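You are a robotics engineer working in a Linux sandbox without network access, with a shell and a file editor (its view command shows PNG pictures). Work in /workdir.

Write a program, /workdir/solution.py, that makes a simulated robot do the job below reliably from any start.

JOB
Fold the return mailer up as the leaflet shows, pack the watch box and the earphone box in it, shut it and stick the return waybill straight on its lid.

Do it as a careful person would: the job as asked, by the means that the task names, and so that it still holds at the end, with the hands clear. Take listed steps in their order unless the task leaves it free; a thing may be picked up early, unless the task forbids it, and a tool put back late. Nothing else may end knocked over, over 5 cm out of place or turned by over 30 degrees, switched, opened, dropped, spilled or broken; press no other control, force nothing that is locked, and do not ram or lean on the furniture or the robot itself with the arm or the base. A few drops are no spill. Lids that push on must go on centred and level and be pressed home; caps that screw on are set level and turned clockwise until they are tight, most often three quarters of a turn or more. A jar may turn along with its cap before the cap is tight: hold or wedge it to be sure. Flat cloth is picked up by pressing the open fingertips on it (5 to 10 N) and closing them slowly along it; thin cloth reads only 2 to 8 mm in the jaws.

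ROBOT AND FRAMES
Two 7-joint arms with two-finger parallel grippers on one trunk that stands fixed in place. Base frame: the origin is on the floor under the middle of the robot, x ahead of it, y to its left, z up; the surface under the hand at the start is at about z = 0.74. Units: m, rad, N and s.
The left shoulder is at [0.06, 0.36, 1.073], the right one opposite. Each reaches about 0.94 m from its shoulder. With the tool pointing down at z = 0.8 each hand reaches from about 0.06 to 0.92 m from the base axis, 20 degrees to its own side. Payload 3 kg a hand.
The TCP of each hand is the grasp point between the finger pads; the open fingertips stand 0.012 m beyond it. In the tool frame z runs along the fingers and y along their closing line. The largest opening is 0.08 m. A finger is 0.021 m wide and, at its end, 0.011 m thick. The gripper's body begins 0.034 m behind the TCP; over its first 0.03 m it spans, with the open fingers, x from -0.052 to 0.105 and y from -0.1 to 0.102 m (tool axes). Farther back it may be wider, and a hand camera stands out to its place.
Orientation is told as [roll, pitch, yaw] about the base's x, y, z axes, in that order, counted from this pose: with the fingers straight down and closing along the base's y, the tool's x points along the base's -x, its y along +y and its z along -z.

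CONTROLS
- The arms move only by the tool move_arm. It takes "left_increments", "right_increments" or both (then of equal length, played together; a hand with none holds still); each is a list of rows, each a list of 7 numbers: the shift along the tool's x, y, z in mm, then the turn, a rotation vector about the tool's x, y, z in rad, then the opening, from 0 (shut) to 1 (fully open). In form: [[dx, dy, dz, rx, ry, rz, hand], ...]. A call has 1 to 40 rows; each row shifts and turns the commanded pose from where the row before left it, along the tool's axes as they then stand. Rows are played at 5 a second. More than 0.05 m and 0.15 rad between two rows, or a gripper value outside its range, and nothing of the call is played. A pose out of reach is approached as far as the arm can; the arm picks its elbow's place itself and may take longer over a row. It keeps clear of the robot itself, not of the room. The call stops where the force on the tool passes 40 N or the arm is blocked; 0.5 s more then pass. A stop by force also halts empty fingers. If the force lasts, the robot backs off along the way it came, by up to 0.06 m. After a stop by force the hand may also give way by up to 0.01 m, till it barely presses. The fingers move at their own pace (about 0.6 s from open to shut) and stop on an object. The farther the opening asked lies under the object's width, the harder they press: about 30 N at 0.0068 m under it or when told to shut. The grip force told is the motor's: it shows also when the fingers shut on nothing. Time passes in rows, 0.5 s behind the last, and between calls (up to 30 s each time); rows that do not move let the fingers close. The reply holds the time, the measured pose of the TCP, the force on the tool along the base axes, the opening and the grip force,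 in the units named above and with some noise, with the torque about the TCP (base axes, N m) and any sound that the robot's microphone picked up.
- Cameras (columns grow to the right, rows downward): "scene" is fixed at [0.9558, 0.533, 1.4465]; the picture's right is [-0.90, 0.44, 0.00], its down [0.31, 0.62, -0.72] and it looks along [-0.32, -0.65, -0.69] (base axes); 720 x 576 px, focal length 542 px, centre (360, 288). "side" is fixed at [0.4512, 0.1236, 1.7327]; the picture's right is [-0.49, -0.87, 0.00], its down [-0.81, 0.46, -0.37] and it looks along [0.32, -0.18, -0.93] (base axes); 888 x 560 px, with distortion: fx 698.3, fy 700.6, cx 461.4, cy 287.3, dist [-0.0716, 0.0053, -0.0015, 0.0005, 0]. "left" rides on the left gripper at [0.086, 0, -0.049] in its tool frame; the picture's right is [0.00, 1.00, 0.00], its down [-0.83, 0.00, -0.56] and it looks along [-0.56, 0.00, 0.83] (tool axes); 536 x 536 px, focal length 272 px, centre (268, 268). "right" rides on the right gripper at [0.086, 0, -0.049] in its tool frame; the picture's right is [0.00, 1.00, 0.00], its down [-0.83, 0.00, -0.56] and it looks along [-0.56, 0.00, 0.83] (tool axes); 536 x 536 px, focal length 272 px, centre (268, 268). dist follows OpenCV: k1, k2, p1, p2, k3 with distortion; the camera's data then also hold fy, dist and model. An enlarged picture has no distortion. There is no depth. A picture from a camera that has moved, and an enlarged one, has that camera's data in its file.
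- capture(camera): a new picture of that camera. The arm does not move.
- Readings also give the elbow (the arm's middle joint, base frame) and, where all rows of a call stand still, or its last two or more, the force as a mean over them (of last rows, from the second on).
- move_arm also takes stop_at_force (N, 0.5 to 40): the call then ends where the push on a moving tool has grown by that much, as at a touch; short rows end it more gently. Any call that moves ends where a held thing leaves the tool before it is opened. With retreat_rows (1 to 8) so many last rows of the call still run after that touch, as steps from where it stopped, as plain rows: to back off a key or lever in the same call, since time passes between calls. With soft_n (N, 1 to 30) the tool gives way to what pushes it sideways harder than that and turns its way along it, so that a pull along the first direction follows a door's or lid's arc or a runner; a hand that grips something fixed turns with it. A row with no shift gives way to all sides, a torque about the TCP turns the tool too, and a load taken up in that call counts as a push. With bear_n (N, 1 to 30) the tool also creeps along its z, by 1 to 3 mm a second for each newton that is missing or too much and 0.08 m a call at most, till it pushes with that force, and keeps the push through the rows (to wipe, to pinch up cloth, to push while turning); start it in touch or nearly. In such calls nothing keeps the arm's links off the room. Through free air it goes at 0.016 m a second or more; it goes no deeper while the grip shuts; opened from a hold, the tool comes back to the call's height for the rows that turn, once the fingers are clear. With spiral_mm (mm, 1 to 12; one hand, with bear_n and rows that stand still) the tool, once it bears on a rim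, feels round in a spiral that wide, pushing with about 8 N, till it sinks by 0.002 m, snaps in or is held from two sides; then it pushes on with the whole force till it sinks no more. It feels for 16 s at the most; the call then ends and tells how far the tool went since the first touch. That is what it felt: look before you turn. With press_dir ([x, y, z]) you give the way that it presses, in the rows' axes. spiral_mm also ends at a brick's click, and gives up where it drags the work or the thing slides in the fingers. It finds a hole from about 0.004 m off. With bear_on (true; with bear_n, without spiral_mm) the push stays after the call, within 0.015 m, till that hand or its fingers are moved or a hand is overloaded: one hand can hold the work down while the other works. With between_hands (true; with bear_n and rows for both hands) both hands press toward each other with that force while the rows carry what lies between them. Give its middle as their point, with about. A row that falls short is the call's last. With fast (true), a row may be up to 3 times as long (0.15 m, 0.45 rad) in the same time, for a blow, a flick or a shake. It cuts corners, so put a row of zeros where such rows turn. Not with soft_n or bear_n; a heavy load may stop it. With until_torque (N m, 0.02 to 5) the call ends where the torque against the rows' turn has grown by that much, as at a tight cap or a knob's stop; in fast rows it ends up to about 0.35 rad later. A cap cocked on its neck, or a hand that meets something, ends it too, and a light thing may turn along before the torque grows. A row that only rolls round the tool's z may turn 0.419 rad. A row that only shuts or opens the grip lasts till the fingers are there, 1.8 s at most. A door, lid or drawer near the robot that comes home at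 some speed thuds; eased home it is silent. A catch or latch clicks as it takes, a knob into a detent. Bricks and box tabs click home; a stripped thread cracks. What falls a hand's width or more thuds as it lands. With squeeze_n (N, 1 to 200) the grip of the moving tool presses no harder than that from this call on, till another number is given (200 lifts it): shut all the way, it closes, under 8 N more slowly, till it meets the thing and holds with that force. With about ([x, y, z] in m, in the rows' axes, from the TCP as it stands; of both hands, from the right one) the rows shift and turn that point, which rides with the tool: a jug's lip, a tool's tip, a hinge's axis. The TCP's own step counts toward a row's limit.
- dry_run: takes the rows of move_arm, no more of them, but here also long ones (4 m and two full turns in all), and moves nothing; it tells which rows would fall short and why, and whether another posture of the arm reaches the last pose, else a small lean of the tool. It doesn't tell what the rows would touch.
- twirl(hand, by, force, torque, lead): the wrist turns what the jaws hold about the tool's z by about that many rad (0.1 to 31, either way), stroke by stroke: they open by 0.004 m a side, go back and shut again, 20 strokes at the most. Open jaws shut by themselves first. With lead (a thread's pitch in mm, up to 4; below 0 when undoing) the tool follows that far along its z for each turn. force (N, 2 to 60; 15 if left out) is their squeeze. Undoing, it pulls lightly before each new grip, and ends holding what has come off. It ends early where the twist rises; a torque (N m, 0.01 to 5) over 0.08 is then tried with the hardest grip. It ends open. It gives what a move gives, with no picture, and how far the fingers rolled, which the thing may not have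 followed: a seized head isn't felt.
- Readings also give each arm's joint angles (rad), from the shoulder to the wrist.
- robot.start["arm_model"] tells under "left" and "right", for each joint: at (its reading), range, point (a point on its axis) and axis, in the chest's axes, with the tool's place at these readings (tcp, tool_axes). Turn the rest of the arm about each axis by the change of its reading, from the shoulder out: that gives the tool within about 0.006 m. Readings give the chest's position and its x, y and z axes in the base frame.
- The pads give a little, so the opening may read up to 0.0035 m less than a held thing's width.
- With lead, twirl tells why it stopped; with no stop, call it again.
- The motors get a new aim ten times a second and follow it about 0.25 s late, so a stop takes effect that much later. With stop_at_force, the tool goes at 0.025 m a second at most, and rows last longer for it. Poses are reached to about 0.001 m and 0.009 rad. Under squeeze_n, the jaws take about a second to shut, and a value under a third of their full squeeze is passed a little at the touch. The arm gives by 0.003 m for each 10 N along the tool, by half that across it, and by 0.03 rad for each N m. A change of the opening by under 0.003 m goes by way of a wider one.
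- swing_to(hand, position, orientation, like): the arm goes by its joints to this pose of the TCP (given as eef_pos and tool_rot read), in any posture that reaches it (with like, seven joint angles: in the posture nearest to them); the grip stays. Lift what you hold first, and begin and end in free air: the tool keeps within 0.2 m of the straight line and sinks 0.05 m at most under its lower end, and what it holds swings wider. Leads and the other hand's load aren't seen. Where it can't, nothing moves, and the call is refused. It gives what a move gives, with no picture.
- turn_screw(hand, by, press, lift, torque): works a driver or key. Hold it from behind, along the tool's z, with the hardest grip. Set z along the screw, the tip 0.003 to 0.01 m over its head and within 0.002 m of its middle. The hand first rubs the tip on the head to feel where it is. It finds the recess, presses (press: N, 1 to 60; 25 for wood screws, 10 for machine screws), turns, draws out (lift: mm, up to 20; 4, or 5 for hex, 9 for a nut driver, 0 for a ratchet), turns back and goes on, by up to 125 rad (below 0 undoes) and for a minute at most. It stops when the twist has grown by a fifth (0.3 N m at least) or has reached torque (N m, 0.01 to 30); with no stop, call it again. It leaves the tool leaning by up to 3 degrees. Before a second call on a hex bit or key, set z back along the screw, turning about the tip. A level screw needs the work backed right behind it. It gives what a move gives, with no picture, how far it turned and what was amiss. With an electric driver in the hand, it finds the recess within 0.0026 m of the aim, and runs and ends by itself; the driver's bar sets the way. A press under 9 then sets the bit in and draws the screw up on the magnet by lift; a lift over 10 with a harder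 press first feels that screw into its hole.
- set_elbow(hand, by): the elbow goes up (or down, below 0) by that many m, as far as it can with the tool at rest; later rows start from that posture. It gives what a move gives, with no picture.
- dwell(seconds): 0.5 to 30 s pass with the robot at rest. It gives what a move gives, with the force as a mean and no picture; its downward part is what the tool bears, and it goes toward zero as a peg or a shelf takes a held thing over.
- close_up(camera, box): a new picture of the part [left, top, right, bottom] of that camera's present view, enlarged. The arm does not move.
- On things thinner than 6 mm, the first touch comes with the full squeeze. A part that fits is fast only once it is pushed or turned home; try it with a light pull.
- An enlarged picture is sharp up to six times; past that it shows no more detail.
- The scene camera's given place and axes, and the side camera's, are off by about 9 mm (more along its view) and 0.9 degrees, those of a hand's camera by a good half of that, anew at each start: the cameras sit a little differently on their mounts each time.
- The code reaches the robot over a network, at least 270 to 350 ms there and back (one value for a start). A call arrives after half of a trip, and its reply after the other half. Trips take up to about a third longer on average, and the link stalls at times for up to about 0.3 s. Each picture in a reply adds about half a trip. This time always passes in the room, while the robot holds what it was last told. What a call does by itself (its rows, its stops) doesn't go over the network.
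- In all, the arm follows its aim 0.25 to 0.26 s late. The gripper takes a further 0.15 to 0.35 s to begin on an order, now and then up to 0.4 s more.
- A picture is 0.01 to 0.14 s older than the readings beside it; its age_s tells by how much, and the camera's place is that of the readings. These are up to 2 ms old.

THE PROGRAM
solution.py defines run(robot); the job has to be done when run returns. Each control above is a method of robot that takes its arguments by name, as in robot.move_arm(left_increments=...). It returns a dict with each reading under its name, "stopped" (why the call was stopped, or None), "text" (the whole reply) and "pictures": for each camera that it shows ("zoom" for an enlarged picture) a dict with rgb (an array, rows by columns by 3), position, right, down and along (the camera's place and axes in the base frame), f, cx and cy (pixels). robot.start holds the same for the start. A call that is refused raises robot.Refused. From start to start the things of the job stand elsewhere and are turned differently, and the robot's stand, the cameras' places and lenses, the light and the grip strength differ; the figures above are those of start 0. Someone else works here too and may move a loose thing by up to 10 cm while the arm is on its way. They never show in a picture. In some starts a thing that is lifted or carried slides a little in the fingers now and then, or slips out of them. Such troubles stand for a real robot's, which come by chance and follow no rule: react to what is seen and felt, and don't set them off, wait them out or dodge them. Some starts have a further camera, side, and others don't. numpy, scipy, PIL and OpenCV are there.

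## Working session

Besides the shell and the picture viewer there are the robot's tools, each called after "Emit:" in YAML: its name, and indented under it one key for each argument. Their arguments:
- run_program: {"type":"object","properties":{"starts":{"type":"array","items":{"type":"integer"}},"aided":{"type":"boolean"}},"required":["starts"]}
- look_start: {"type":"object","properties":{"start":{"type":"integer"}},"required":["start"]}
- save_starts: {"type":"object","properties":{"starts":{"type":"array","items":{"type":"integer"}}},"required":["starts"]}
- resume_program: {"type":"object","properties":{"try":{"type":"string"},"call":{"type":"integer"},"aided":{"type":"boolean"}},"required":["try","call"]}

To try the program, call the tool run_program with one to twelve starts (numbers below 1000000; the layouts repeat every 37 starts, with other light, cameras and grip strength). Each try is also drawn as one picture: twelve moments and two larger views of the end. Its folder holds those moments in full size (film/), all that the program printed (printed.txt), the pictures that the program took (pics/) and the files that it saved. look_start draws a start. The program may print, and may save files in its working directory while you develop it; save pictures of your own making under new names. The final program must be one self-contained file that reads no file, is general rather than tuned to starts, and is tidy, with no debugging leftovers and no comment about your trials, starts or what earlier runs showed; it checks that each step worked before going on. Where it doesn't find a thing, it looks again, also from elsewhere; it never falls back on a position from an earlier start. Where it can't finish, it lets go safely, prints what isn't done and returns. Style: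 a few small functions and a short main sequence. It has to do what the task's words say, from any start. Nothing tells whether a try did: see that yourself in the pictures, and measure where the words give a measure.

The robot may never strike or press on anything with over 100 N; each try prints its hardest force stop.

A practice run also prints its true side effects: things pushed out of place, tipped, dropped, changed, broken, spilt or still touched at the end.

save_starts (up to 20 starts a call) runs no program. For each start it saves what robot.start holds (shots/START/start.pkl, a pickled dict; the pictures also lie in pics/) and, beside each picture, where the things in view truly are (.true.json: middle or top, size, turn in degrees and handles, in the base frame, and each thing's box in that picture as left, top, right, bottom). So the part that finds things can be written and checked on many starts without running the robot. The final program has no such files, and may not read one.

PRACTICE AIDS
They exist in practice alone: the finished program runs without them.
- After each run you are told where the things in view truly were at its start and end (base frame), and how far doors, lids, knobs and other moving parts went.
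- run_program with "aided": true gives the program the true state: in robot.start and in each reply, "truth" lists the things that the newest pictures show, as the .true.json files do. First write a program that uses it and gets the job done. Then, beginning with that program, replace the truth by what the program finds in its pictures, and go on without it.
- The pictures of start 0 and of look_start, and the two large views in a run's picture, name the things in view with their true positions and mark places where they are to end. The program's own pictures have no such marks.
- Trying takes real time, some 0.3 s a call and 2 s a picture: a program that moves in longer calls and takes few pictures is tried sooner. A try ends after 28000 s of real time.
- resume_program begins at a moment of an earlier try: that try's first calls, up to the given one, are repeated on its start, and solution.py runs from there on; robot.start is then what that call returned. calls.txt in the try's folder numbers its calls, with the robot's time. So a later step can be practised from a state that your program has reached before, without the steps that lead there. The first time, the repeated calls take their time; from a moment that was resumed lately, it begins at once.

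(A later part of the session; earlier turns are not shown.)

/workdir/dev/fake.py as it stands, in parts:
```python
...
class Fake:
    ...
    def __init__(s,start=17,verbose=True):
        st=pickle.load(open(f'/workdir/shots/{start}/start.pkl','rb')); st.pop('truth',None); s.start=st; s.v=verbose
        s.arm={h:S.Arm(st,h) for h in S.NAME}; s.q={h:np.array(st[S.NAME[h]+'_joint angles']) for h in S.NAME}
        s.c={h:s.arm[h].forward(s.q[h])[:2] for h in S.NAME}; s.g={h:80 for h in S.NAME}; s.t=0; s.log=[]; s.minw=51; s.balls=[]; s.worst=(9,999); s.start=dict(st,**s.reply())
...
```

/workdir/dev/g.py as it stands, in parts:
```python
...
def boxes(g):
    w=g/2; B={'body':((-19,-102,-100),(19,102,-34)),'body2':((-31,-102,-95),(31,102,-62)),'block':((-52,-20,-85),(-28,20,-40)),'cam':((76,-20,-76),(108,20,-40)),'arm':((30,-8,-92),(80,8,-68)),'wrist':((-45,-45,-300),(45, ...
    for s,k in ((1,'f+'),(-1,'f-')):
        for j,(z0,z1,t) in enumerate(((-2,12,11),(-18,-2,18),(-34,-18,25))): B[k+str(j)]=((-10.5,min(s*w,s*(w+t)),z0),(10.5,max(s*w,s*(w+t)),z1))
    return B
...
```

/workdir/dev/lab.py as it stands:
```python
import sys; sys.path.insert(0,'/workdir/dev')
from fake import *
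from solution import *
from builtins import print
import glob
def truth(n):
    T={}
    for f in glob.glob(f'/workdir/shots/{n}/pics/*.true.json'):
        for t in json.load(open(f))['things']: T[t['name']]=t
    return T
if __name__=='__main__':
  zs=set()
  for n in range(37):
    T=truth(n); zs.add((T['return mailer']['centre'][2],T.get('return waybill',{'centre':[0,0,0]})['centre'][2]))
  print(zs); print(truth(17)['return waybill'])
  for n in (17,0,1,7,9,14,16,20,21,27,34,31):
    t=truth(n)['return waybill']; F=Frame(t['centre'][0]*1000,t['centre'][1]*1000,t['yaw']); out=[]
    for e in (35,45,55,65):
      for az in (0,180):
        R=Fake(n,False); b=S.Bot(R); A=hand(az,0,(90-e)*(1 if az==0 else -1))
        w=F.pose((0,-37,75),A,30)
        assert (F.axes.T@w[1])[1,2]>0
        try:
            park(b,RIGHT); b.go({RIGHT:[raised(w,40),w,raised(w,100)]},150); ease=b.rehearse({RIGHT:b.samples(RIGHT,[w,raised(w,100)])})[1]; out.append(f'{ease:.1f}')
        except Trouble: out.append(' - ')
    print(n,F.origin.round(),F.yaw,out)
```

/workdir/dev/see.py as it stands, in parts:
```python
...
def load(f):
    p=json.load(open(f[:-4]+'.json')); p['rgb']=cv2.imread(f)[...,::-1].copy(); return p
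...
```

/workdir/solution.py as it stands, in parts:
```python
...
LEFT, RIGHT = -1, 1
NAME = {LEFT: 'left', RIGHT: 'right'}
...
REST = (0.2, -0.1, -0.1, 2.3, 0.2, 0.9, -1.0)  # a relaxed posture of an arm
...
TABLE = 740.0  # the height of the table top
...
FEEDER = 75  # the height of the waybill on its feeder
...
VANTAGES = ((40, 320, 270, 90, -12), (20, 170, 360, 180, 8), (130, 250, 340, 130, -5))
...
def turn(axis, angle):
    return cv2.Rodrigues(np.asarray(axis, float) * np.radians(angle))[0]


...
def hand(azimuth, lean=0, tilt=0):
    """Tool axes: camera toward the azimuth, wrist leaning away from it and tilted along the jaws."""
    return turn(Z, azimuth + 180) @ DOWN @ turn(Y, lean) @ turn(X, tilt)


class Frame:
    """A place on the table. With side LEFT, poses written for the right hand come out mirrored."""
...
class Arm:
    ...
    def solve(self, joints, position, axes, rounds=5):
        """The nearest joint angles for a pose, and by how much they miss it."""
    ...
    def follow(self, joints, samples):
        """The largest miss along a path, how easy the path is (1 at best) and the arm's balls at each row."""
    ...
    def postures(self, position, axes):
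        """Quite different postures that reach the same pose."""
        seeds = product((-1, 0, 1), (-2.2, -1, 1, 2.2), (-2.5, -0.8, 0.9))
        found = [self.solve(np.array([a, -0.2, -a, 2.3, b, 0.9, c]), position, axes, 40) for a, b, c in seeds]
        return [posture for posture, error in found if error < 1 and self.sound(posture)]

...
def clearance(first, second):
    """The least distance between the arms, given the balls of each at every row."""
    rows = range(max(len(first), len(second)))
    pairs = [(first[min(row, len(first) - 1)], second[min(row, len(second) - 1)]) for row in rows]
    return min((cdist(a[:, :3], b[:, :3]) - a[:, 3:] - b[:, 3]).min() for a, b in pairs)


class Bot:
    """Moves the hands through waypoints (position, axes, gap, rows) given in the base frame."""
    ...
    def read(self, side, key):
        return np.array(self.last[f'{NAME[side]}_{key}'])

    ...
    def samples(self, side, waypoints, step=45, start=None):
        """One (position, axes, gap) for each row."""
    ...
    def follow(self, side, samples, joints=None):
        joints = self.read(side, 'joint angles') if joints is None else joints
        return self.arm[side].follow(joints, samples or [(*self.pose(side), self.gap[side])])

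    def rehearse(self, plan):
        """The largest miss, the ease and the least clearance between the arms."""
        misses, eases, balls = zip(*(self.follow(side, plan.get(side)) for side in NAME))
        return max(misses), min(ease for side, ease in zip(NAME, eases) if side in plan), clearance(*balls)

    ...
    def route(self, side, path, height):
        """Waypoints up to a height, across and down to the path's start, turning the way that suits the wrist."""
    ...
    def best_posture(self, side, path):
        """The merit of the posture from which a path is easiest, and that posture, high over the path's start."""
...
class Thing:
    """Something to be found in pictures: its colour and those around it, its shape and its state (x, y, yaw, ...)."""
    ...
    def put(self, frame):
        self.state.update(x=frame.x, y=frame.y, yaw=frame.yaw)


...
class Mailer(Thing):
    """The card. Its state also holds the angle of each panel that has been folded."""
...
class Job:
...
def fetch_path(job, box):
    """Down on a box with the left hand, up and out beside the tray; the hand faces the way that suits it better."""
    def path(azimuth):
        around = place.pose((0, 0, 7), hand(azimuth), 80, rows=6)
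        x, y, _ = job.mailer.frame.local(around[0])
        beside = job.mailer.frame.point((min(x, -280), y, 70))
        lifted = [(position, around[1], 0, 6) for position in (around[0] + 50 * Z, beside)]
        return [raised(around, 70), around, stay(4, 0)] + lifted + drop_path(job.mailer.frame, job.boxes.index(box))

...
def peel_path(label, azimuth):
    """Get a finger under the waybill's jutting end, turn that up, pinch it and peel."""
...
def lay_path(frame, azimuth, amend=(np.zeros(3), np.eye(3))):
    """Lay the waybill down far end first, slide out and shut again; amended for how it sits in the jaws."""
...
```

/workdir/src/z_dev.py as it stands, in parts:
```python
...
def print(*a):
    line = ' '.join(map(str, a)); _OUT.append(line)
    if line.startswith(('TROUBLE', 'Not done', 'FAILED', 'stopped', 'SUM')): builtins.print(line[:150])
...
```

View /workdir/runs/084_start224/film.png

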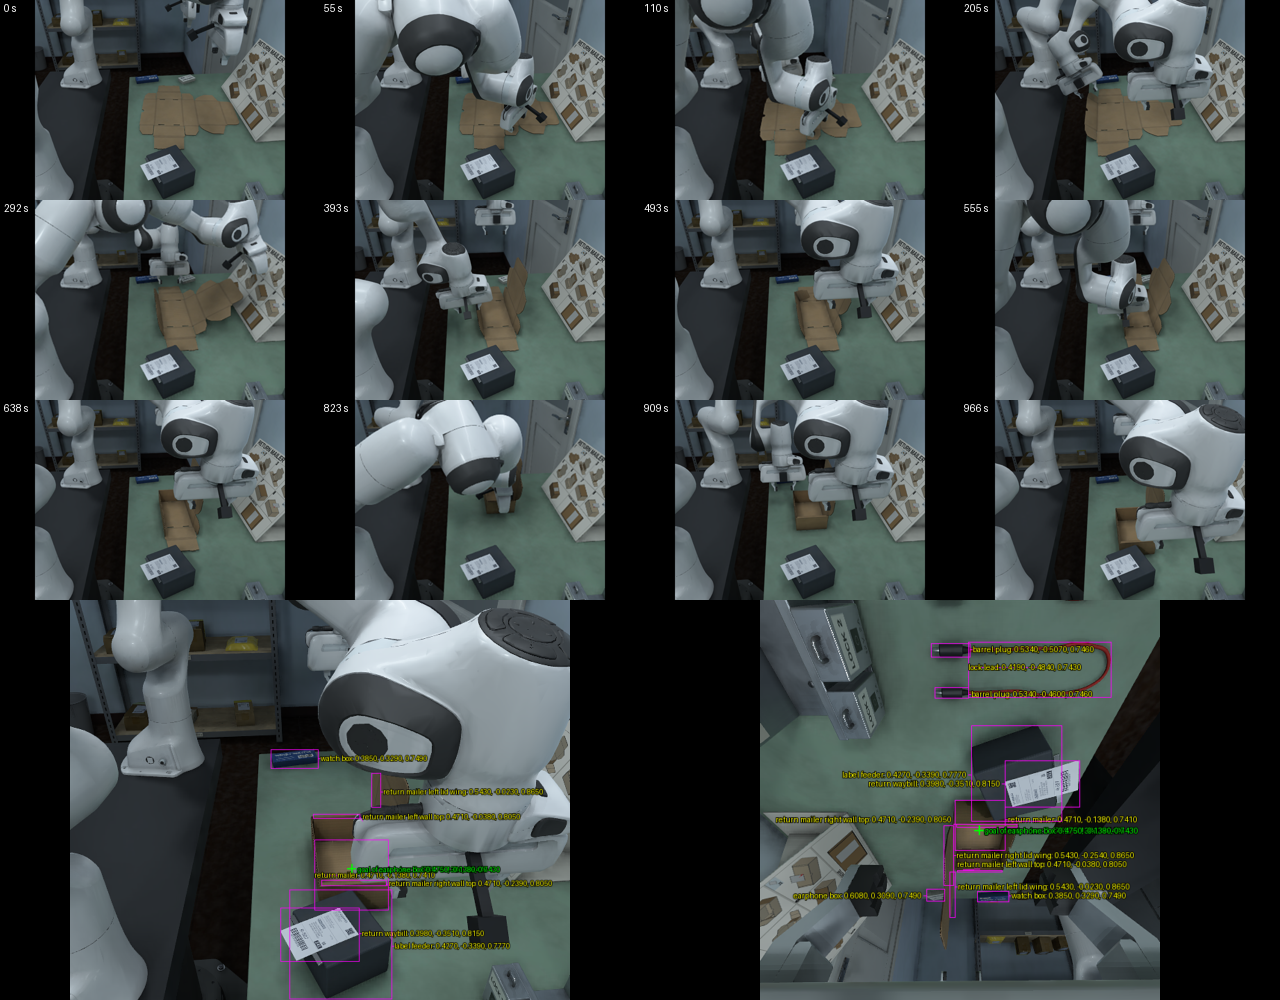

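View /workdir/runs/084_start242/film.png

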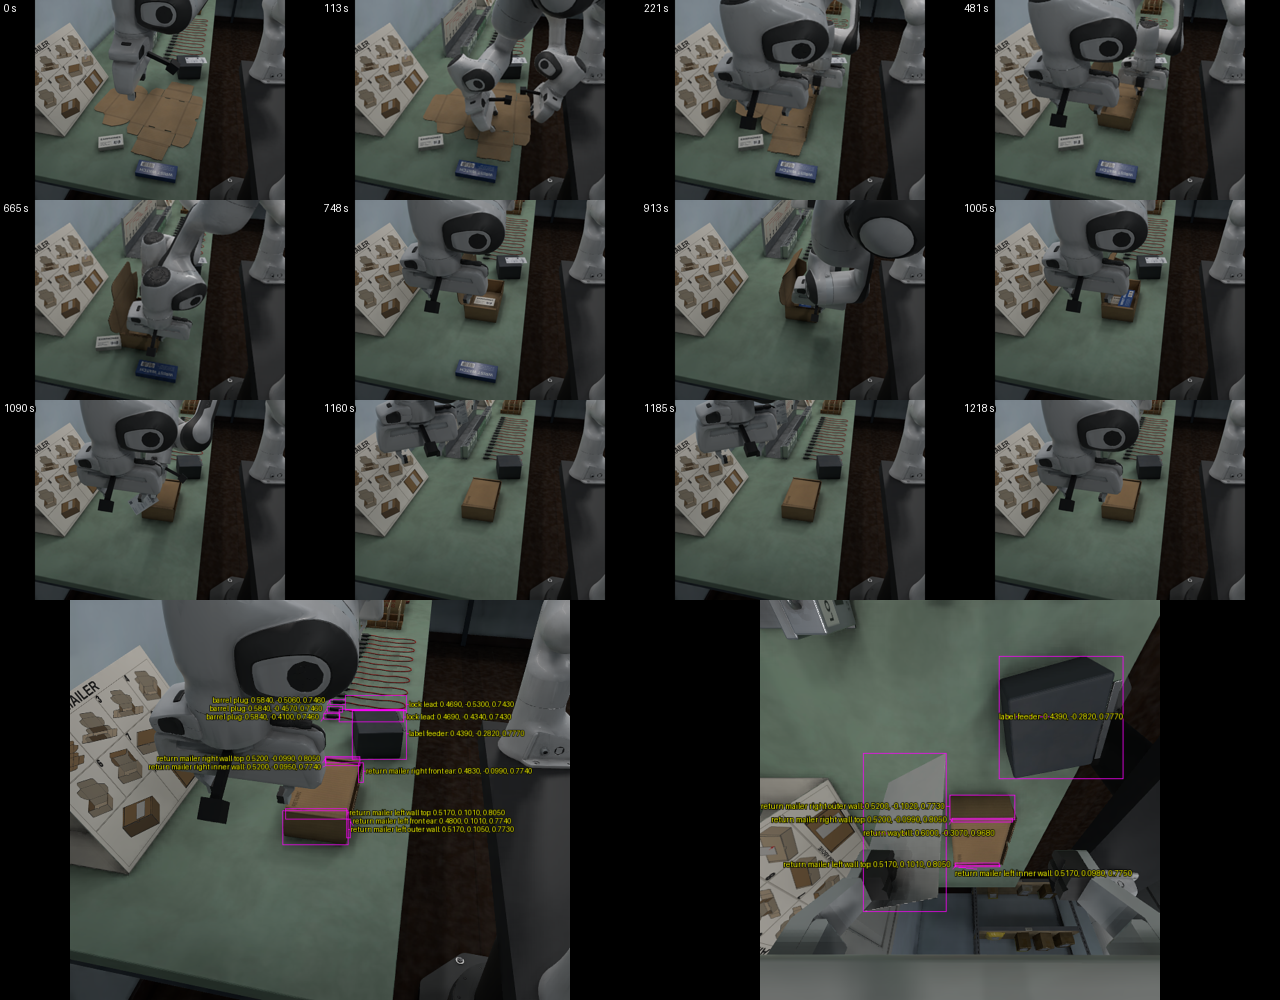

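```bash
cd /workdir; cat dev/dry.py | head -110; sed -n '116,226p;699,774p' solution.py; grep -n "VANTAGES\s*=\|^REST" -A2 solution.py; awk '$2>290 && $2<400' runs/084_start229/calls.txt | tr '\n' ';'; cat dev/packed.py
```

```text
# whole job against the fake robot with perfect eyes
import sys,os,io,contextlib; sys.path.insert(0,'/workdir/dev'); os.chdir('/workdir')
from lab import *
D=pickle.load(open('/workdir/dev/layouts.pkl','rb'))
def put(t,p): t.state.update(x=float(p[0]),y=float(p[1]),yaw=float(p[2]))
def track(eyes,thing,folds=()): thing.state.update(folds); return True
S.Eyes.track=track; S.Eyes.moved=lambda e,t:False; S.Eyes.look=lambda e:[]; S.Eyes.__init__=lambda e,b:e.__dict__.update(views=[],mounts={},tables={})
S.LAB=S.DEV_HELD=lambda *a:0; S.packed=lambda *a,**k:False; S.stuck=lambda j:True; S.on_lid=lambda j:S.find(j,j.mailer) and bool(j.load)
class M_:
    def __init__(s,*a): pass
    def fit(s,*a): pass
    def cost(s,c): return abs(c['yaw']+50)
    def agreement(s): return 1
S.Match=M_; _locked=S.locked
def locked(job,side): job.bot.clicks=1; return _locked(job,side)
S.locked=locked
def boxdist(t,P,h):
    L=t.frame.local(P[:,:3]); b=np.c_[abs(L[:,:2])-np.array(t.size[:2])/2,L[:,2]-h]
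    return np.linalg.norm(b.clip(0),axis=1)+b.max(1).clip(None,0)-P[:,3]
BALL0=BALL+['corner']*4
def dry(n,d=None,first=0,last=99,verbose=0,prep=None):
    d=d or D[n]; R=Fake(n,verbose); job=S.Job(R); job.edge=round((d['es'][3]-35)/50)*50+35; job.left_edge=d['left']
    for t,k in zip([job.mailer,job.waybill]+job.boxes,('mailer','label','ear','watch')): put(t,d[k])
    F=Thing('feeder',0,(120,118,75)); F.put(job.waybill.frame.moved((0,32,0))); out=[]; hits={}; places=[]
    mv=R.move_arm
    def move_arm(**k):
        n0=len(R.log); r=mv(**k); return r
    step=[0]; _b=S.Arm.balls
    def check(name):
        for poses,wh in R.log:
            pass
    S.park(job,VANTAGES[1]); S.park(job); prep and prep(job)
    R.hook=[]
    def move(paths,*a,**k):
        mv0(paths,*a,**k)
        if 'draw_nearer' in where() and 'approach' not in where():
            b=min(job.boxes,key=lambda b:np.linalg.norm(b.frame.origin-paths[-1][2][0])); d=paths[-1][-1][0]-paths[-1][2][0]; b.state['x']+=d[0]; b.state['y']+=d[1]; places.append(f'drag{d[:2].round()}')
    mv0=job.bot.move; job.bot.move=move
    fw=S.find_way
    def find_way(job,*a,**k):
        w=fw(job,*a,**k); P=np.vstack([p.point(job.mailer.outline()) for p in w[1:]])
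        g=[t.distance(P) for t in [F]+[b for b in job.boxes if not b.state.get('z')]]
        places.append(f'({w[-1].x:.0f},{w[-1].y:.0f})'+(str(np.round(g).astype(int).tolist()) if min(g)<4 else '')); return w
    S.find_way=find_way; S.DEV_SLIDE=lambda d,f:places.append('s'+'+-'[d<0]+''.join(f'<{a}{"+-"[b<0]}{"+-"[c<0]}{k:.0f}>' for k,(a,b,c) in f))
    for i,(name,action,chk) in enumerate(S.steps(job)):
        if i<max(first,1) or i>last: continue
        R.balls=[]
        try:
            action(job)
            if 'packing' in name: b=job.boxes['watch' in name]; b.put(job.mailer.frame); b.state['z']=3; S.find(job,job.mailer)
            elif chk: chk(job)
        except Trouble as e: out.append(f'{name}: {e} {where(e)} {LASTR[0]}'); break
        P=np.vstack(R.balls); h=[]; BALL=BALL0
        if 'waybill' not in name and (x:=boxdist(F,P,75)).min()<8: h.append(f'feeder {x.min():.0f} {BALL[x.argmin()%len(BALL)]}')
        for b in job.boxes:
            if not b.state.get('z') and (x:=boxdist(b,P,19)).min()<2: h.append(f'{b.name} {x.min():.0f} {BALL[x.argmin()%len(BALL)]} {P[x.argmin()].round()}')
        x=(job.edge+485+(P[:,2]-740).clip(0)*.35-P[:,0])*.94-P[:,3]
        if x.min()<8: h.append(f'leaflet {x.min():.0f} {BALL[x.argmin()%len(BALL)]}')
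        if h: out.append(f'{name}: '+', '.join(h))
    S.find_way=fw
    return f'{n} E{job.edge} {R.t:.0f}s {np.round(R.worst,2).tolist()} {R.wat if R.worst[0]<.06 else ''} {R.wcl if R.worst[1]<18 else ''} '+' '.join(p for i,p in enumerate(places) if i==0 or p!=places[i-1])+''.join('\n     '+o for o in out)
if __name__=='__main__':
    from multiprocessing import Pool
    ns=[int(a) for a in sys.argv[1:]] or range(37)
    for r in Pool(2).imap(dry,ns): print(r,flush=True)
class Arm:
    """Kinematics of one arm, with balls (x, y, z, radius) that cover its links and the room they need."""
    HAND = np.array([(0, y, -55, 22) for y in range(-80, 81, 20)] + [(0, y, -78, 28) for y in range(-75, 76, 25)]
                    + [(0, 0, -125, 47), (0, 0, -160, 50), (0, 0, -200, 56), (0, 0, -245, 58)]
                    + [(0, -62, -125, 42), (0, 62, -125, 42), (-38, 0, -52, 18), (-38, 0, -75, 18)]
                    + [(92, 0, -57, 22), (70, 0, -72, 9), (50, 0, -86, 9)], float)
    FINGERS = np.array([(0, way * y, z, radius) for way in (-1, 1)
                        for y, z, radius in ((5, 4, 8), (13, -14, 9), (17, -27, 11))], float)
    FOREARM = np.array([(0, -5, 65), (0, 55, 65), (15, 78, 55), (55, 94, 48), (95, 94, 46), (135, 82, 44),
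                        (175, 55, 53), (215, 15, 68), (260, 0, 68)])

    def __init__(self, start, side):
        model, chest = start['arm_model'][NAME[side]], np.array(start['chest axes'])
        origin = np.array(start['chest position']) * 1000
        self.side, self.zero, self.limits = side, np.array(model['at']), np.array(model['range'])
        self.points = np.array(model['point']) @ chest * 1000 + origin
        self.axes = np.array(model['axis']) @ chest
        self.axes /= length(self.axes)[:, None]
        self.tcp = np.array(model['tcp']) @ chest * 1000 + origin
        self.tool = Rotation.from_matrix((np.array(model['tool_axes']) @ chest).T).as_matrix()
        self.twists = np.zeros((7, 4, 4))
        self.twists[:, :3, :3] = np.cross(np.eye(3), self.axes[:, None])
        self.twists[:, :3, 3] = np.cross(self.points, self.axes)

    def forward(self, joints):
        """The TCP, the tool's axes, and a point on each joint's axis with that axis."""
        change = (joints - self.zero)[:, None, None]
        turns = np.eye(4) + np.sin(change) * self.twists + (1 - np.cos(change)) * self.twists @ self.twists
        moves = np.array(list(accumulate(turns, np.matmul)))
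        spins, shifts = moves[:, :3, :3], moves[:, :3, 3]
        points, hinges = ((spins @ vectors[..., None])[..., 0] for vectors in (self.points, self.axes))
        return spins[6] @ self.tcp + shifts[6], spins[6] @ self.tool, points + shifts, hinges

    def linearise(self, joints):
        tcp, tool, points, hinges = self.forward(joints)
        (a, b, c), (x, y, z) = hinges.T, (tcp - points).T / 1000
        return tcp, tool, np.array([b * z - c * y, c * x - a * z, a * y - b * x, 0.3 * a, 0.3 * b, 0.3 * c])

    def solve(self, joints, position, axes, rounds=5):
        """The nearest joint angles for a pose, and by how much they miss it."""
        for _ in range(rounds):
            tcp, tool, jacobian = self.linearise(joints)
            error = np.r_[(position - tcp) / 1000, 0.3 * cv2.Rodrigues(axes @ tool.T)[0].ravel()]
            if length(error) < 3e-4:
                break
            change = jacobian.T @ np.linalg.solve(jacobian @ jacobian.T + 1e-4 * np.eye(6), error)
            joints = np.clip(joints + change * min(1, 0.3 / abs(change).max()), *self.limits.T)
        return joints, 1000 * length(error)

    def outward(self, position):
        """The level vector from the shoulder to a position."""
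        return (position - self.points[1]) * (1, 1, 0)

    def room(self, joints):
        """How near the joints are to their limits."""
        return np.minimum(joints - self.limits[:, 0], self.limits[:, 1] - joints).min()

    def follow(self, joints, samples):
        """The largest miss along a path, how easy the path is (1 at best) and the arm's balls at each row."""
        miss, ease, balls = 0, 1, []
        for position, axes, gap in samples:
            before, (joints, error) = joints, self.solve(joints, position, axes)
            balls.append(self.balls(joints, gap))
            elbow, miss = balls[-1][-1], max(miss, error)
            ease = min(ease, self.room(joints) / 0.2, 1.5 - error / 4, (0.75 - abs(joints - before).max()) / 0.4,
                       (joints[5] + 0.05) / 0.35, (2.1 - abs(joints[[0, 2]]).max()) / 0.5,
                       (-self.side * elbow[1] - 130) / 90, (elbow[2] - TABLE - 330) / 100)
        return miss, ease, balls

    def sound(self, joints):
        """Whether a posture keeps off the joints' limits, with the elbow high and on its own side."""
        _, y, z = self.forward(joints)[2][3]
        return self.room(joints) > 0.05 and abs(joints[0]) < 1.8 and z > TABLE + 330 and y * self.side < -130

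    def postures(self, position, axes):
        """Quite different postures that reach the same pose."""
        seeds = product((-1, 0, 1), (-2.2, -1, 1, 2.2), (-2.5, -0.8, 0.9))
        found = [self.solve(np.array([a, -0.2, -a, 2.3, b, 0.9, c]), position, axes, 40) for a, b, c in seeds]
        return [posture for posture, error in found if error < 1 and self.sound(posture)]

    def swivels(self, joints):
        """Chains of postures that swing the elbow while the hand stays where it is."""
        (position, axes, jacobian), chains = self.linearise(joints), []
        for way in np.outer((-1, 1), np.linalg.svd(jacobian)[2][-1]):
            chain = [joints]
            for _ in range(7):
                free = np.linalg.svd(self.linearise(chain[-1])[2])[2][-1]
                way = free * np.sign(free @ way)
                posture, error = self.solve(chain[-1] + 0.5 * way, position, axes, 10)
                if error > 1 or not self.sound(posture):
                    break
                chain = chain + [posture]
                chains.append(chain)
        return chains

    def balls(self, joints, gap):
        tcp, tool, points, hinges = self.forward(joints)
        local = np.vstack([self.HAND, self.FINGERS + np.sign(self.FINGERS) * (0, gap / 2, 0, 0)])
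        wrist, forearm = points[5], hinges[4] * np.sign(hinges[4] @ (points[5] - points[3]))
        centres = np.vstack([tcp + local[:, :3] @ tool.T,
                             wrist + self.FOREARM[:, :2] @ (-forearm, hinges[5] * self.side),
                             (wrist + tcp - 207 * tool[:, 2]) / 2, points[2], points[3]])
        return np.column_stack([centres, np.concatenate([local[:, 3], self.FOREARM[:, 2], (58, 75, 85)])])


def clearance(first, second):
    """The least distance between the arms, given the balls of each at every row."""
    rows = range(max(len(first), len(second)))
    pairs = [(first[min(row, len(first) - 1)], second[min(row, len(second) - 1)]) for row in rows]
    return min((cdist(a[:, :3], b[:, :3]) - a[:, 3:] - b[:, 3]).min() for a, b in pairs)

class Eyes:
    """All the cameras that this start has."""

    def __init__(self, bot):
        self.bot, pictures = bot, bot.robot.start['pictures']
        self.tables = {camera: table_colour(picture['rgb']) for camera, picture in pictures.items()}
        self.mounts = {camera: np.zeros(6) for camera in pictures}
        self.views, self.moment = [self.view(camera, picture) for camera, picture in pictures.items()], bot.last

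    def view(self, camera, picture):
        balls = np.vstack([self.bot.follow(side, None)[2][0] for side in NAME])
        return View(camera, picture, self.tables[camera], self.mounts[camera], balls)

    def look(self):
        """New pictures, unless the robot has done nothing since the last ones."""
        if self.moment is not self.bot.last:
            self.views = [self.view(camera, self.bot.call('capture', camera=camera)['pictures'][camera])
                          for camera in self.mounts]
            self.moment = self.bot.last
        return self.views

    def near(self):
        """New pictures of the hands' cameras alone."""
        return [view for view in self.look() if view.camera in NAME.values()]

    def calibrate(self, looks, mailer):
        """Find how each camera sits on its mount, with the flat blank as the target; tells whether the looks agree."""
        spreads = {(camera, index): (4 if index < 3 else 0.6) * (1 if camera in NAME.values() else 2)
                   for camera in self.mounts for index in range(6)}
        Match(sum(looks, []), mailer).fit({**POSE, **spreads}, (4, 2.5, 1.5, 1))
        for camera, index in spreads:
            self.mounts[camera][index] = mailer.state.pop((camera, index))
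        place = mailer.frame
        Match(looks[-1], mailer).fit(POSE)
        return shift(place, mailer.frame) < 3

    def track(self, thing, folds=()):
        """Find a thing in the newest pictures, with the angles of its folds; tells whether it is there."""
        before, place, match = dict(thing.state), thing.frame, Match(self.views, thing)
        thing.state.update(folds)
        expected, best = dict(thing.state), match.refine(folds)
        for search in (((132, 132), range(-40, 41, 10), 12), ((330, 600), range(-90, 90, 15), 15)):
            thing.state.update(expected)
            match.settle(*search)
            if shift(place, thing.frame) > 6:
                best = min(best, match.refine(folds), key=match.cost)
            thing.state.update(best)
            if match.agreement() > 0.6:
                return True
        thing.state = before
        return False

    def moved(self, thing):
        """Whether new pictures show a thing away from where it was."""
        before, place = dict(thing.state), thing.frame
        Match(self.look(), thing).settle((132, 132), range(-40, 41, 10))
        distance = shift(place, thing.frame)
        thing.state.update(before)
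        return distance > 12


class Job:
    """What is known of the things and of the table, and what the hands have."""

    def __init__(self, robot):
        self.bot = Bot(robot)
        self.eyes = Eyes(self.bot)
        self.mailer = Mailer('mailer', ('card', 'table'))
        self.waybill = Thing('waybill', ('white', 'dark', 'table'), (60, 102, 0), z=FEEDER)
        self.boxes = [Thing('earphone box', ('white', 'table'), (85, 52, 18)),
                      Thing('watch box', ('blue', 'table'), (125, 50, 19))]
        self.edge = self.left_edge = None  # the table's front edge (x) and left edge (y)
        self.held = None  # the frame by which a hand holds the mailer
        self.load = {}  # for a hand that carries something, the path that puts it back


22:REST = (0.2, -0.1, -0.1, 2.3, 0.2, 0.9, -1.0)  # a relaxed posture of an arm
23-POSE = {'x': 10, 'y': 10, 'yaw': 6}  # how far a thing may lie from where it is expected
24-TABLE = 740.0  # the height of the table top
--
29:VANTAGES = ((40, 320, 270, 90, -12), (20, 170, 360, 180, 8), (130, 250, 340, 130, -5))
30-# The corners of an open hand, in the tool's axes.
31-HAND_OUTLINE = np.array([*product((-22, 22), (-100, -50, 50, 100), [-34]), *product([105], (-25, 25), [-40]),
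120 293.8 s move_arm;121 302.8 s move_arm;122 305.5 s move_arm;123 316.4 s dwell;124 320.0 s move_arm;125 321.8 s move_arm;126 325.8 s move_arm;127 326.1 s capture;128 326.7 s capture;129 327.3 s capture;130 327.9 s capture;131 332.4 s move_arm;132 332.8 s capture;133 333.4 s capture;134 334.0 s capture;135 334.6 s capture;136 345.7 s swing_to;137 347.4 s swing_to;138 349.3 s swing_to;139 350.9 s swing_to;140 354.0 s move_arm;141 354.6 s capture;142 355.5 s capture;143 356.2 s capture;144 356.8 s capture;145 363.8 s move_arm;146 366.2 s move_arm;147 369.1 s move_arm;148 372.7 s move_arm;149 376.4 s swing_to;150 376.8 s capture;151 377.4 s capture;152 378.1 s capture;153 378.8 s capture;154 384.9 s move_arm;155 385.4 s capture;156 386.0 s capture;157 386.6 s capture;158 387.2 s capture;159 392.1 s move_arm;import cv2,glob,numpy as np,sys,json,os
run=sys.argv[1]; ims=[]
for s in sys.argv[2:]:
    best=None
    for f in sorted(glob.glob(f'runs/{run}_start{s}/pics/*_left.png')+glob.glob(f'runs/{run}_start{s}/pics/*_right.png')):
        n=int(os.path.basename(f).split('_')[0])
        if n<300: continue
        j=json.load(open(f[:-4]+'.json'))
        if j['position'][2]<1.0 or abs(j['along'][0])>0.1: continue
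        im=cv2.imread(f).astype(np.float32)+3
        b=(np.log(im[...,0]/im[...,2])>0.7)&(im[...,0]>50)&(np.log(im[...,0]/im[...,1])>0.35)
        c=(np.log(im[...,2]/im[...,0])>0.35)
        c=cv2.morphologyEx(c.astype(np.uint8),cv2.MORPH_CLOSE,np.ones((61,61)))>0
        sc=(b&c)[60:400,150:400].sum()
        if best is None or sc>best[0]: best=(sc,f,b&c)
    im=cv2.imread(best[1]); ys,xs=np.nonzero(best[2][60:400,150:400]); cy,cx=int(np.median(ys))+60,int(np.median(xs))+150
    im=cv2.copyMakeBorder(im,100,100,100,100,0)[cy:cy+200,cx:cx+200]
    im=cv2.resize(im,(400,400),interpolation=cv2.INTER_CUBIC); cv2.putText(im,f'{s} '+os.path.basename(best[1]),(5,18),0,.55,(0,255,255),1); ims.append(im)
while len(ims)%4: ims.append(ims[0]*0)
cv2.imwrite('/tmp/s.png',np.vstack([np.hstack(ims[i:i+4]) for i in range(0,len(ims),4)]))
```

```bash
cd /workdir; cat > /tmp/re.py <<'E'
import sys,pickle,json,glob; sys.path.insert(0,'/workdir')
import numpy as np, solution as S
from solution import *
def setup(lay):
    st=dict(pickle.load(open(f'/workdir/shots/{lay}/start.pkl','rb')))
    class R: start=st
    class J: pass
    j=J(); j.bot=Bot(R); return j
def place(bot,side,pos,axes,gap=80):
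    q=bot.arm[side].solve(np.array(REST),pos,axes,60)[0]
    bot.last=dict(bot.last); bot.last[NAME[side]+'_joint angles']=q; bot.aim[side]=(pos,axes); bot.gap[side]=gap
def parked(j,v=VANTAGES[0]):
    ahead,out,height,az,lean=v; f=j.mailer.frame
    for s in NAME: place(j.bot,s,np.array([np.clip(f.x+ahead,520,640),f.y-s*out,TABLE+height]),hand(-s*az,lean))
def report(bot,side,path,h,tag):
    r=bot.route(side,path,h); reh=bot.rehearse({side:bot.samples(side,r)}); full=bot.follow(side,bot.samples(side,r+path[1:]))
    m,q,over=bot.best_posture(side,path)
    print(tag,'route',np.round(reh,2),'full',np.round(full[:2],2),'best',round(m,2),np.round(q,2),'now',np.round(bot.read(side,'joint angles'),2),'over',over[0].round(),len(bot.arm[side].postures(*over)))
    _,e,b=bot.follow(side,bot.samples(side,path,start=over),q); print('    ease',round(e,2),'clear',round(clearance(b,bot.follow(-side,None)[2])))
j=setup(2); j.mailer=Mailer('m',0); j.mailer.put(Frame(471,-138,-90)); parked(j)
j.boxes=[Thing('e',0,(85,52,18)),Thing('w',0,(125,50,19))]; j.boxes[0].put(Frame(608,309,-155)); j.boxes[1].put(Frame(385,329,9)); j.edge=285; j.left_edge=400
j.waybill=Thing('l',0,(60,102,0),z=FEEDER); j.waybill.put(Frame(398,-351,-68))
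S.find=lambda job,t,f=():t.frame
p=fetch_path(j,j.boxes[0]); report(j.bot,LEFT,p,270,'224 fetch')
j=setup(20); j.mailer=Mailer('m',0); j.mailer.put(Frame(518,1,-89)); parked(j)
x,y,z=j.bot.aim[LEFT][0]-(35,190,125); place(j.bot,RIGHT,np.array([x+30,y-140,z+55]),turn(X,30)@hand(180),0)
for az in (0,180):
    report(j.bot,RIGHT,lay_path(j.mailer.frame,az),190,f'242 lay {az}'); print('   peel',j.bot.best_posture(RIGHT,peel_path(Frame(408,-291,-75),az))[0])
E
mv /tmp/re.py /tmp/redo.py; timeout 60 python3 /tmp/redo.py; python3 - <<'E'
import json,glob,os
for s,lo in ((224,400),(242,440)):
    for f in sorted(glob.glob(f'/workdir/runs/084_start{s}/pics/*_{"left" if s==224 else "right"}.json')):
        n=int(os.path.basename(f).split('_')[0])
        if lo<=n<lo+45: j=json.load(open(f)); print(s,n,[round(v,3) for v in j['position']],[round(v,2) for v in j['along']],[round(v,2) for v in j['right']])
E
sed -n 395,432p runs/084_start242/calls.txt | tr '\n' ';'; cat dev/sheet.py | head -20; ls runs/084_start229/pics | grep png | tr '\n' ' ' | cut -c1300-2300
```

```text
224 fetch route [291.49   1.   261.74] full [0.29 0.43] best -0.03 [ 0.11  0.09 -0.02  2.15  0.    0.9   0.53] now [ 0.34 -0.11 -0.02  2.39  0.27  0.82 -1.43] over [ 608.  309. 1000.] 27
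    ease 0.46 clear 15
242 lay 0 route [136.99   0.44  58.6 ] full [0.28 0.04] best 0.87 [ 0.11  0.77  1.08  1.7  -1.32  1.99  0.11] now [ 0.43  0.27  0.14  2.15  0.79  0.58 -0.09] over [ 524.   -0. 1000.] 18
    ease 1 clear 74
   peel -9
242 lay 180 route [136.99   1.   245.27] full [0.25 0.96] best 0.89 [0.59 0.08 0.06 2.31 1.99 0.46 0.09] now [ 0.43  0.27  0.14  2.15  0.79  0.58 -0.09] over [ 524.    3. 1000.] 19
    ease 0.97 clear 258
   peel 0.25811630631543786
224 409 [0.365, 0.178, 0.866] [0.01, -0.72, -0.7] [1.0, -0.0, 0.02]
224 418 [0.52, 0.275, 1.039] [-0.0, -0.72, -0.7] [1.0, 0.0, -0.0]
224 424 [0.52, 0.275, 1.039] [-0.0, -0.72, -0.7] [1.0, 0.0, -0.0]
224 430 [0.52, 0.275, 1.04] [-0.0, -0.72, -0.7] [1.0, 0.0, -0.0]
242 443 [0.462, -0.032, 0.98] [0.56, 0.41, -0.72] [-0.0, 0.87, 0.5]
242 466 [0.557, -0.416, 1.035] [-0.0, 0.72, -0.69] [-1.0, 0.0, 0.0]
242 471 [0.454, -0.169, 1.157] [0.44, 0.0, -0.9] [0.0, 1.0, 0.0]
242 476 [0.58, -0.321, 1.117] [0.4, 0.48, -0.78] [-0.77, 0.64, 0.0]
242 481 [0.557, -0.418, 1.035] [-0.0, 0.73, -0.69] [-1.0, -0.0, 0.0]
395 1069.0 s swing_to;396 1071.1 s swing_to;397 1071.5 s capture;398 1072.0 s capture;399 1072.5 s capture;400 1073.0 s capture;401 1080.3 s move_arm;402 1084.4 s move_arm;403 1085.9 s swing_to;404 1089.6 s move_arm;405 1089.9 s capture;406 1090.5 s capture;407 1091.0 s capture;408 1091.5 s capture;409 1093.5 s move_arm;410 1093.8 s capture;411 1094.3 s capture;412 1094.9 s capture;413 1095.4 s capture;414 1099.3 s swing_to;415 1100.8 s swing_to;416 1102.3 s swing_to;417 1103.8 s swing_to;418 1112.7 s move_arm;419 1114.3 s move_arm;420 1116.0 s swing_to;421 1117.3 s move_arm;422 1120.2 s swing_to;423 1121.7 s swing_to;424 1122.8 s move_arm;425 1125.3 s swing_to;426 1126.8 s swing_to;427 1128.2 s swing_to;428 1135.5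 s move_arm;429 1137.0 s swing_to;430 1141.5 s swing_to;431 1141.8 s capture;432 1142.4 s capture;import sys,cv2,numpy as np,glob
run=sys.argv[1]; out=sys.argv[2]; cols=int(sys.argv[3]); size=int(sys.argv[4]); ims=[]
for n in sys.argv[5:]:
    f=glob.glob(f'/workdir/runs/{run}/pics/{n}_*.png') or glob.glob(f'/workdir/runs/{run}/film/{n}*.png'); im=cv2.imread(f[0]); h,w=im.shape[:2]; k=size/max(h,w)
    im=cv2.resize(im,None,fx=k,fy=k,interpolation=cv2.INTER_AREA); c=np.zeros((size,size,3),np.uint8); c[:im.shape[0],:im.shape[1]]=im[:size,:size]; cv2.putText(c,f[0].split('/')[-1],(5,18),0,.55,(0,255,255),1); ims.append(c)
while len(ims)%cols: ims.append(ims[0]*0)
cv2.imwrite(out,np.vstack([np.hstack(ims[i:i+cols]) for i in range(0,len(ims),cols)]))
_scene.png 235_right.png 236_left.png 237_side.png 
```

```bash
cd /workdir; sed -n '529,687p;817,847p' solution.py; ls runs/084_start224/pics | grep png | head -16 | tr '\n' ' '; echo; ls runs/084_start229/pics | grep png | tr '\n' ' ' | cut -c400-1100; python3 dev/sheet.py 084_start224 /tmp/s.png 4 480 416 417 418 419 2>&1 | tail -1; ls runs/084_start224/pics | grep png | tail -20 | tr '\n' ' '; ls dev
```

```text
def table_colour(rgb):
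    """The green of the table as a camera renders it, as logarithms."""
    light = np.log(cv2.GaussianBlur(rgb, (0, 0), 2) + 3.0).reshape(-1, 3)
    light = light[light[:, 1] > 4]
    green = light @ (-0.5, 1, -0.5)
    return np.median(light[green > np.percentile(green, 97) - 0.05], axis=0)


class View:
    """A picture with its camera's place. The mount holds the camera's errors: a shift in mm, a turn in degrees."""

    def __init__(self, camera, picture, table, mount, balls):
        rgb = picture['rgb']
        if 'dist' in picture:
            lens, plain = (np.array([[picture['f'], 0, picture['cx']], [0, picture[fy], picture['cy']], [0, 0, 1]])
                           for fy in ('fy', 'f'))
            rgb = cv2.undistort(rgb, lens, np.array(picture['dist']), None, plain)
        self.camera, self.mount, self.shape = camera, mount, rgb.shape[:2]
        self.position = np.array(picture['position']) * 1000
        self.axes = np.array([picture[key] for key in ('right', 'down', 'along')]).T
        self.focal, self.centre = picture['f'], np.array([picture['cx'], picture['cy']]) - 0.5
        light = np.log(cv2.GaussianBlur(rgb.astype(np.float32), (0, 0), 1) + 3) - table
        red, blue, bright = light[..., 0] - light[..., 1], light[..., 2] - light[..., 1], light[..., 1]
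        clear = ~self.hidden(balls)
        grey = (np.hypot(red - 0.16, blue - 0.105) < 0.08) & clear
        self.masks = {'table': (np.hypot(red, blue) < 0.09) & (bright > -0.9),
                      'card': (red - blue > 0.35) & (red < 0.7) & (blue < -0.05) & (bright > -0.8),
                      'blue': (blue - red > 0.25) & (blue > 0.25) & (bright > -1.3),
                      'white': grey & (bright > -0.1), 'dark': clear & (bright < -0.3),
                      'shaded white': (np.hypot(red - 0.12, blue - 0.135) < 0.095) & clear & (bright > -0.65)}

    def hidden(self, balls):
        """Where the arms are in the picture."""
        canvas = np.zeros(self.shape, np.uint8)
        for (*_, radius), local, pixel in zip(balls, self.local(balls[:, :3]), self.project(balls[:, :3])):
            if local[2] > radius + 15:
                cv2.circle(canvas, pixel.astype(int), int(self.focal * (radius + 6) / local[2]), 1, -1)
        return canvas > 0

    def local(self, points, mount=None):
        mount = self.mount if mount is None else mount
        return ((points - self.position) @ self.axes - mount[:3]) @ turn(mount[3:], 1)

    def project(self, points, mount=None):
        local = self.local(points, mount)
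        return self.focal * local[..., :2] / np.maximum(local[..., 2:], 10) + self.centre

    def short_of(self, x):
        """Where the picture shows the table's plane short of a line across it."""
        rows, columns = np.indices(self.shape)
        rays = np.dstack([columns - self.centre[0], rows - self.centre[1], np.full(self.shape, self.focal)])
        rays = rays @ (self.axes @ turn(self.mount[3:], 1)).T
        return rays[..., 0] * (self.position[2] - TABLE) < rays[..., 2] * (self.position[0] - x)

    def evidence(self, thing):
        """1 where a thing's colour shows, -1 where what should lie around it shows, 0 where something else does."""
        own, *others = (self.masks[name].astype(np.uint8) for name in thing.colour)
        if thing.farthest:
            own = own & self.short_of(thing.farthest)
        own = cv2.morphologyEx(own, cv2.MORPH_CLOSE, np.ones((5, 5)))
        return np.where(own, 1, -np.max(others, axis=0).astype(np.float32)).astype(np.float32)

    def sample(self, image, points):
        return cv2.remap(image, self.project(points).astype(np.float32), None, cv2.INTER_LINEAR)

    def cover(self, solids, mount=None):
        """How much of each cell of 4 x 4 pixels the solids fill."""
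        canvas = np.zeros((self.shape[0] // 4 * 8, self.shape[1] // 4 * 8), np.uint8)
        pixels = ((self.project(np.vstack(solids), mount) * 2 + 0.5) * 16).round().astype(np.int32)
        for corners in np.split(pixels, np.cumsum([len(solid) for solid in solids[:-1]], dtype=int)):
            cv2.fillConvexPoly(canvas, cv2.convexHull(corners), 255, shift=4)
        return cv2.resize(canvas, None, fx=1 / 8, fy=1 / 8, interpolation=cv2.INTER_AREA).astype(np.float32) / 255

    def cells(self, thing):
        """For each cell, how much of it tells anything and how much of it shows the thing's colour."""
        evidence = self.evidence(thing)[:self.shape[0] // 4 * 4, :self.shape[1] // 4 * 4]
        known = cv2.morphologyEx(abs(evidence), cv2.MORPH_CLOSE, np.ones((5, 5)))
        return [cv2.resize(image, None, fx=1 / 4, fy=1 / 4, interpolation=cv2.INTER_AREA)
                for image in (known, (known + evidence) / 2)]


class Match:
    """Compares a thing's outline with some pictures, and changes its state to suit them."""

    def __init__(self, views, thing):
        self.thing, points = thing, np.vstack(thing.solids()) if 'x' in thing.state else None
        self.views = [view for view in views if points is None or view.local(points)[:, 2].min() > 20]
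        self.cells = [view.cells(thing) for view in self.views]

    def misfit(self, changes, blur=1):
        state, rows = {**self.thing.state, **changes}, []
        solids = self.thing.solids(state)
        for view, (known, shown) in zip(self.views, self.cells):
            mount = np.array([state.get((view.camera, index), view.mount[index]) for index in range(6)])
            rows.append(cv2.GaussianBlur(known * view.cover(solids, mount) - shown, (0, 0), blur).ravel())
        return np.concatenate(rows)

    def cost(self, changes):
        return (self.misfit(changes) ** 2).sum()

    def shares(self):
        """The shares of the outline's inside that speak for the thing and against it; both are 0 where it is hidden."""
        covers = [view.cover(self.thing.solids()) for view in self.views]
        sums = [[(cover * image).sum() for image in cells] for cover, cells in zip(covers, self.cells)]
        known, shown = np.sum(sums + [(0, 0)], axis=0)
        return np.array([shown, known - shown]) / (known + 3)

    def agreement(self):
        return self.shares()[0]

    def search(self, centre, reach, yaws, step=12):
        """The best place for the thing on a grid."""
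        points, weights = self.thing.probes()
        xs, ys = (middle + np.arange(-most, most + 1, step) for middle, most in zip(centre, reach))
        grid = np.array(list(product(xs, ys, [TABLE])))
        images = [cv2.GaussianBlur(view.evidence(self.thing), (0, 0), 3) for view in self.views]
        scores = np.array([np.sum([view.sample(image, grid[:, None] + points @ turn(Z, yaw).T) @ weights
                                   for view, image in zip(self.views, images)], axis=0) for yaw in yaws])
        row, column = np.unravel_index(scores.argmax(), scores.shape)
        return {'x': grid[column, 0], 'y': grid[column, 1], 'yaw': float(yaws[row])}

    def settle(self, reach, turns, step=12):
        """Move the thing to the best place around its last one, if the pictures speak against that one."""
        place = self.thing.frame
        found = self.search((place.x, place.y), reach, place.yaw + np.array(turns), step)
        if self.cost(found) < self.cost({}) and self.shares()[1] > self.thing.DOUBT:
            self.thing.state.update(found)
        self.fit(POSE, (4, 2.5, 1.5))

    def scan(self, fold):
        """Try a fold at all angles; it stays at the expected one unless the pictures speak against that."""
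        expected = self.thing.state[fold]
        self.thing.state[fold] = min(np.arange(expected % 10, 130, 10),
                                     key=lambda angle: self.cost({fold: angle}) + ((angle - expected) / 25) ** 2)

    def refine(self, folds):
        """Fit the place and all known folds; the given folds are new, and may be far from what is expected."""
        loose = [key for key in self.thing.state if key in Mailer.PANELS and key not in self.thing.rigid]
        spreads = {**POSE, **dict.fromkeys(loose, 10)}
        self.fit({key: spread for key, spread in spreads.items() if key not in folds}, (2.5, 1.5) if folds else (3,))
        for fold in folds:
            self.scan(fold)
        self.fit(spreads)
        return dict(self.thing.state)

    def fit(self, spreads, blurs=(2.5, 1.5, 1)):
        """Gauss-Newton steps on the entries of the state that have a spread."""
        def residual(values):
            return np.r_[self.misfit(dict(zip(spreads, values)), blur), 0.7 * (values - first) / spread]
        spread = np.array(list(spreads.values()), float)
        values = first = np.array([self.thing.state.get(key, 0) for key in spreads], float)
        for blur in np.repeat(blurs, 2):
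            nudges = np.diag(spread / 10 * blur)
            jacobian = np.array([residual(values + nudge) - residual(values - nudge) for nudge in nudges]) / 2
            change = np.linalg.solve(jacobian @ jacobian.T, jacobian @ residual(values))
            values = values - change.clip(-8, 8) @ nudges
        self.thing.state.update(zip(spreads, values))


def survey(job):
    """Find the blank, calibrate the cameras on it, then find the table's edges and the other things."""
    eyes, mailer, looks = job.eyes, job.mailer, []
    mailer.state = Match(eyes.views, mailer).search((560, 0), (240, 330), np.arange(-180, 180, 10), 15)
    for vantage in VANTAGES[1::-1]:
        park(job, vantage)
        looks.append(eyes.look())
    if not eyes.track(mailer) or not eyes.calibrate(looks, mailer):
        raise Trouble('the blank does not show in one place')
    job.edge = table_edge(eyes.near(), Frame(700, mailer.frame.y - 100, 0))[0]
    job.left_edge = table_edge(eyes.near(), Frame(job.edge + 200, mailer.frame.y + 150, -90))[1]
    for thing in job.boxes + [job.waybill]:
        thing.farthest = job.edge + DEPTH + 12
        match = Match(sum(looks, []), thing)
        thing.state.update(match.search((640, mailer.frame.y), (320, 560), np.arange(-180, 0, 15)))
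        find(job, thing)


def beyond_back(job, points):
    """How far some points reach into the back of the table, where the leaflet leans."""
    return (points[..., 0] - 0.3 * (points[..., 2] - TABLE)).max(-1) - job.edge - DEPTH


def crowding(job, points):
    """A cost for each set of points, by how near it comes to the feeder, the boxes and the back of the table."""
    feeder = Thing('feeder', (), (120, 150, FEEDER))
    feeder.put(job.waybill.frame.moved((0, 20, 0)))
    cost = 5 * (20 - feeder.distance(points)).clip(0) + 5 * beyond_back(job, points).clip(0)
    return cost + sum((12 - box.distance(points)).clip(0) for box in job.boxes if not box.state.get('z'))


000_left.png 000_right.png 000_scene.png 000_side.png 003_scene.png 004_right.png 005_left.png 006_side.png 009_scene.png 010_right.png 011_left.png 012_side.png 027_scene.png 028_right.png 029_left.png 030_side.png 
ht.png 082_left.png 083_side.png 089_scene.png 090_right.png 091_left.png 092_side.png 102_scene.png 103_right.png 104_left.png 105_side.png 110_scene.png 111_right.png 112_left.png 113_side.png 122_scene.png 123_right.png 124_left.png 125_side.png 131_scene.png 132_right.png 133_left.png 134_side.png 138_scene.png 139_right.png 140_left.png 141_side.png 151_scene.png 152_right.png 153_left.png 154_side.png 156_scene.png 157_right.png 158_left.png 159_side.png 166_scene.png 167_right.png 168_left.png 169_side.png 176_scene.png 177_right.png 178_left.png 179_side.png 181_scene.png 182_right.png 183_left.png 184_side.png 191_scene.png 192_right.png 193_left.png 194_side.png 196_scene.png 197_ri
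397_scene.png 398_right.png 399_left.png 400_side.png 407_scene.png 408_right.png 409_left.png 410_side.png 416_scene.png 417_right.png 418_left.png 419_side.png 422_scene.png 423_right.png 424_left.png 425_side.png 428_scene.png 429_right.png 430_left.png 431_side.png cal138.pkl
cal183.pkl
chk.py
d.py
d_shut_054.py
dry.py
e1.py
e2.py
e3.py
e4.py
env.py
ev.py
fake.py
g.py
geo.py
held.py
kin.py
lab.py
last.py
lay.py
layouts.pkl
lib.py
lint.py
log.py
m_047.py
meet.py
mk
mk183.sh
mkjob.sh
mkprobe.sh
mont.py
mv.py
off.py
p1.py
p2.py
p3.py
p_ear.py
packed.py
probe_head.py
probe_pin.py
rep.py
scan.py
seat.py
see.py
sh.py
sheet.py
states.py
sub.py
t1.py
t2.py
t3.py
tail.py
top.py
topview.py
x.py
```

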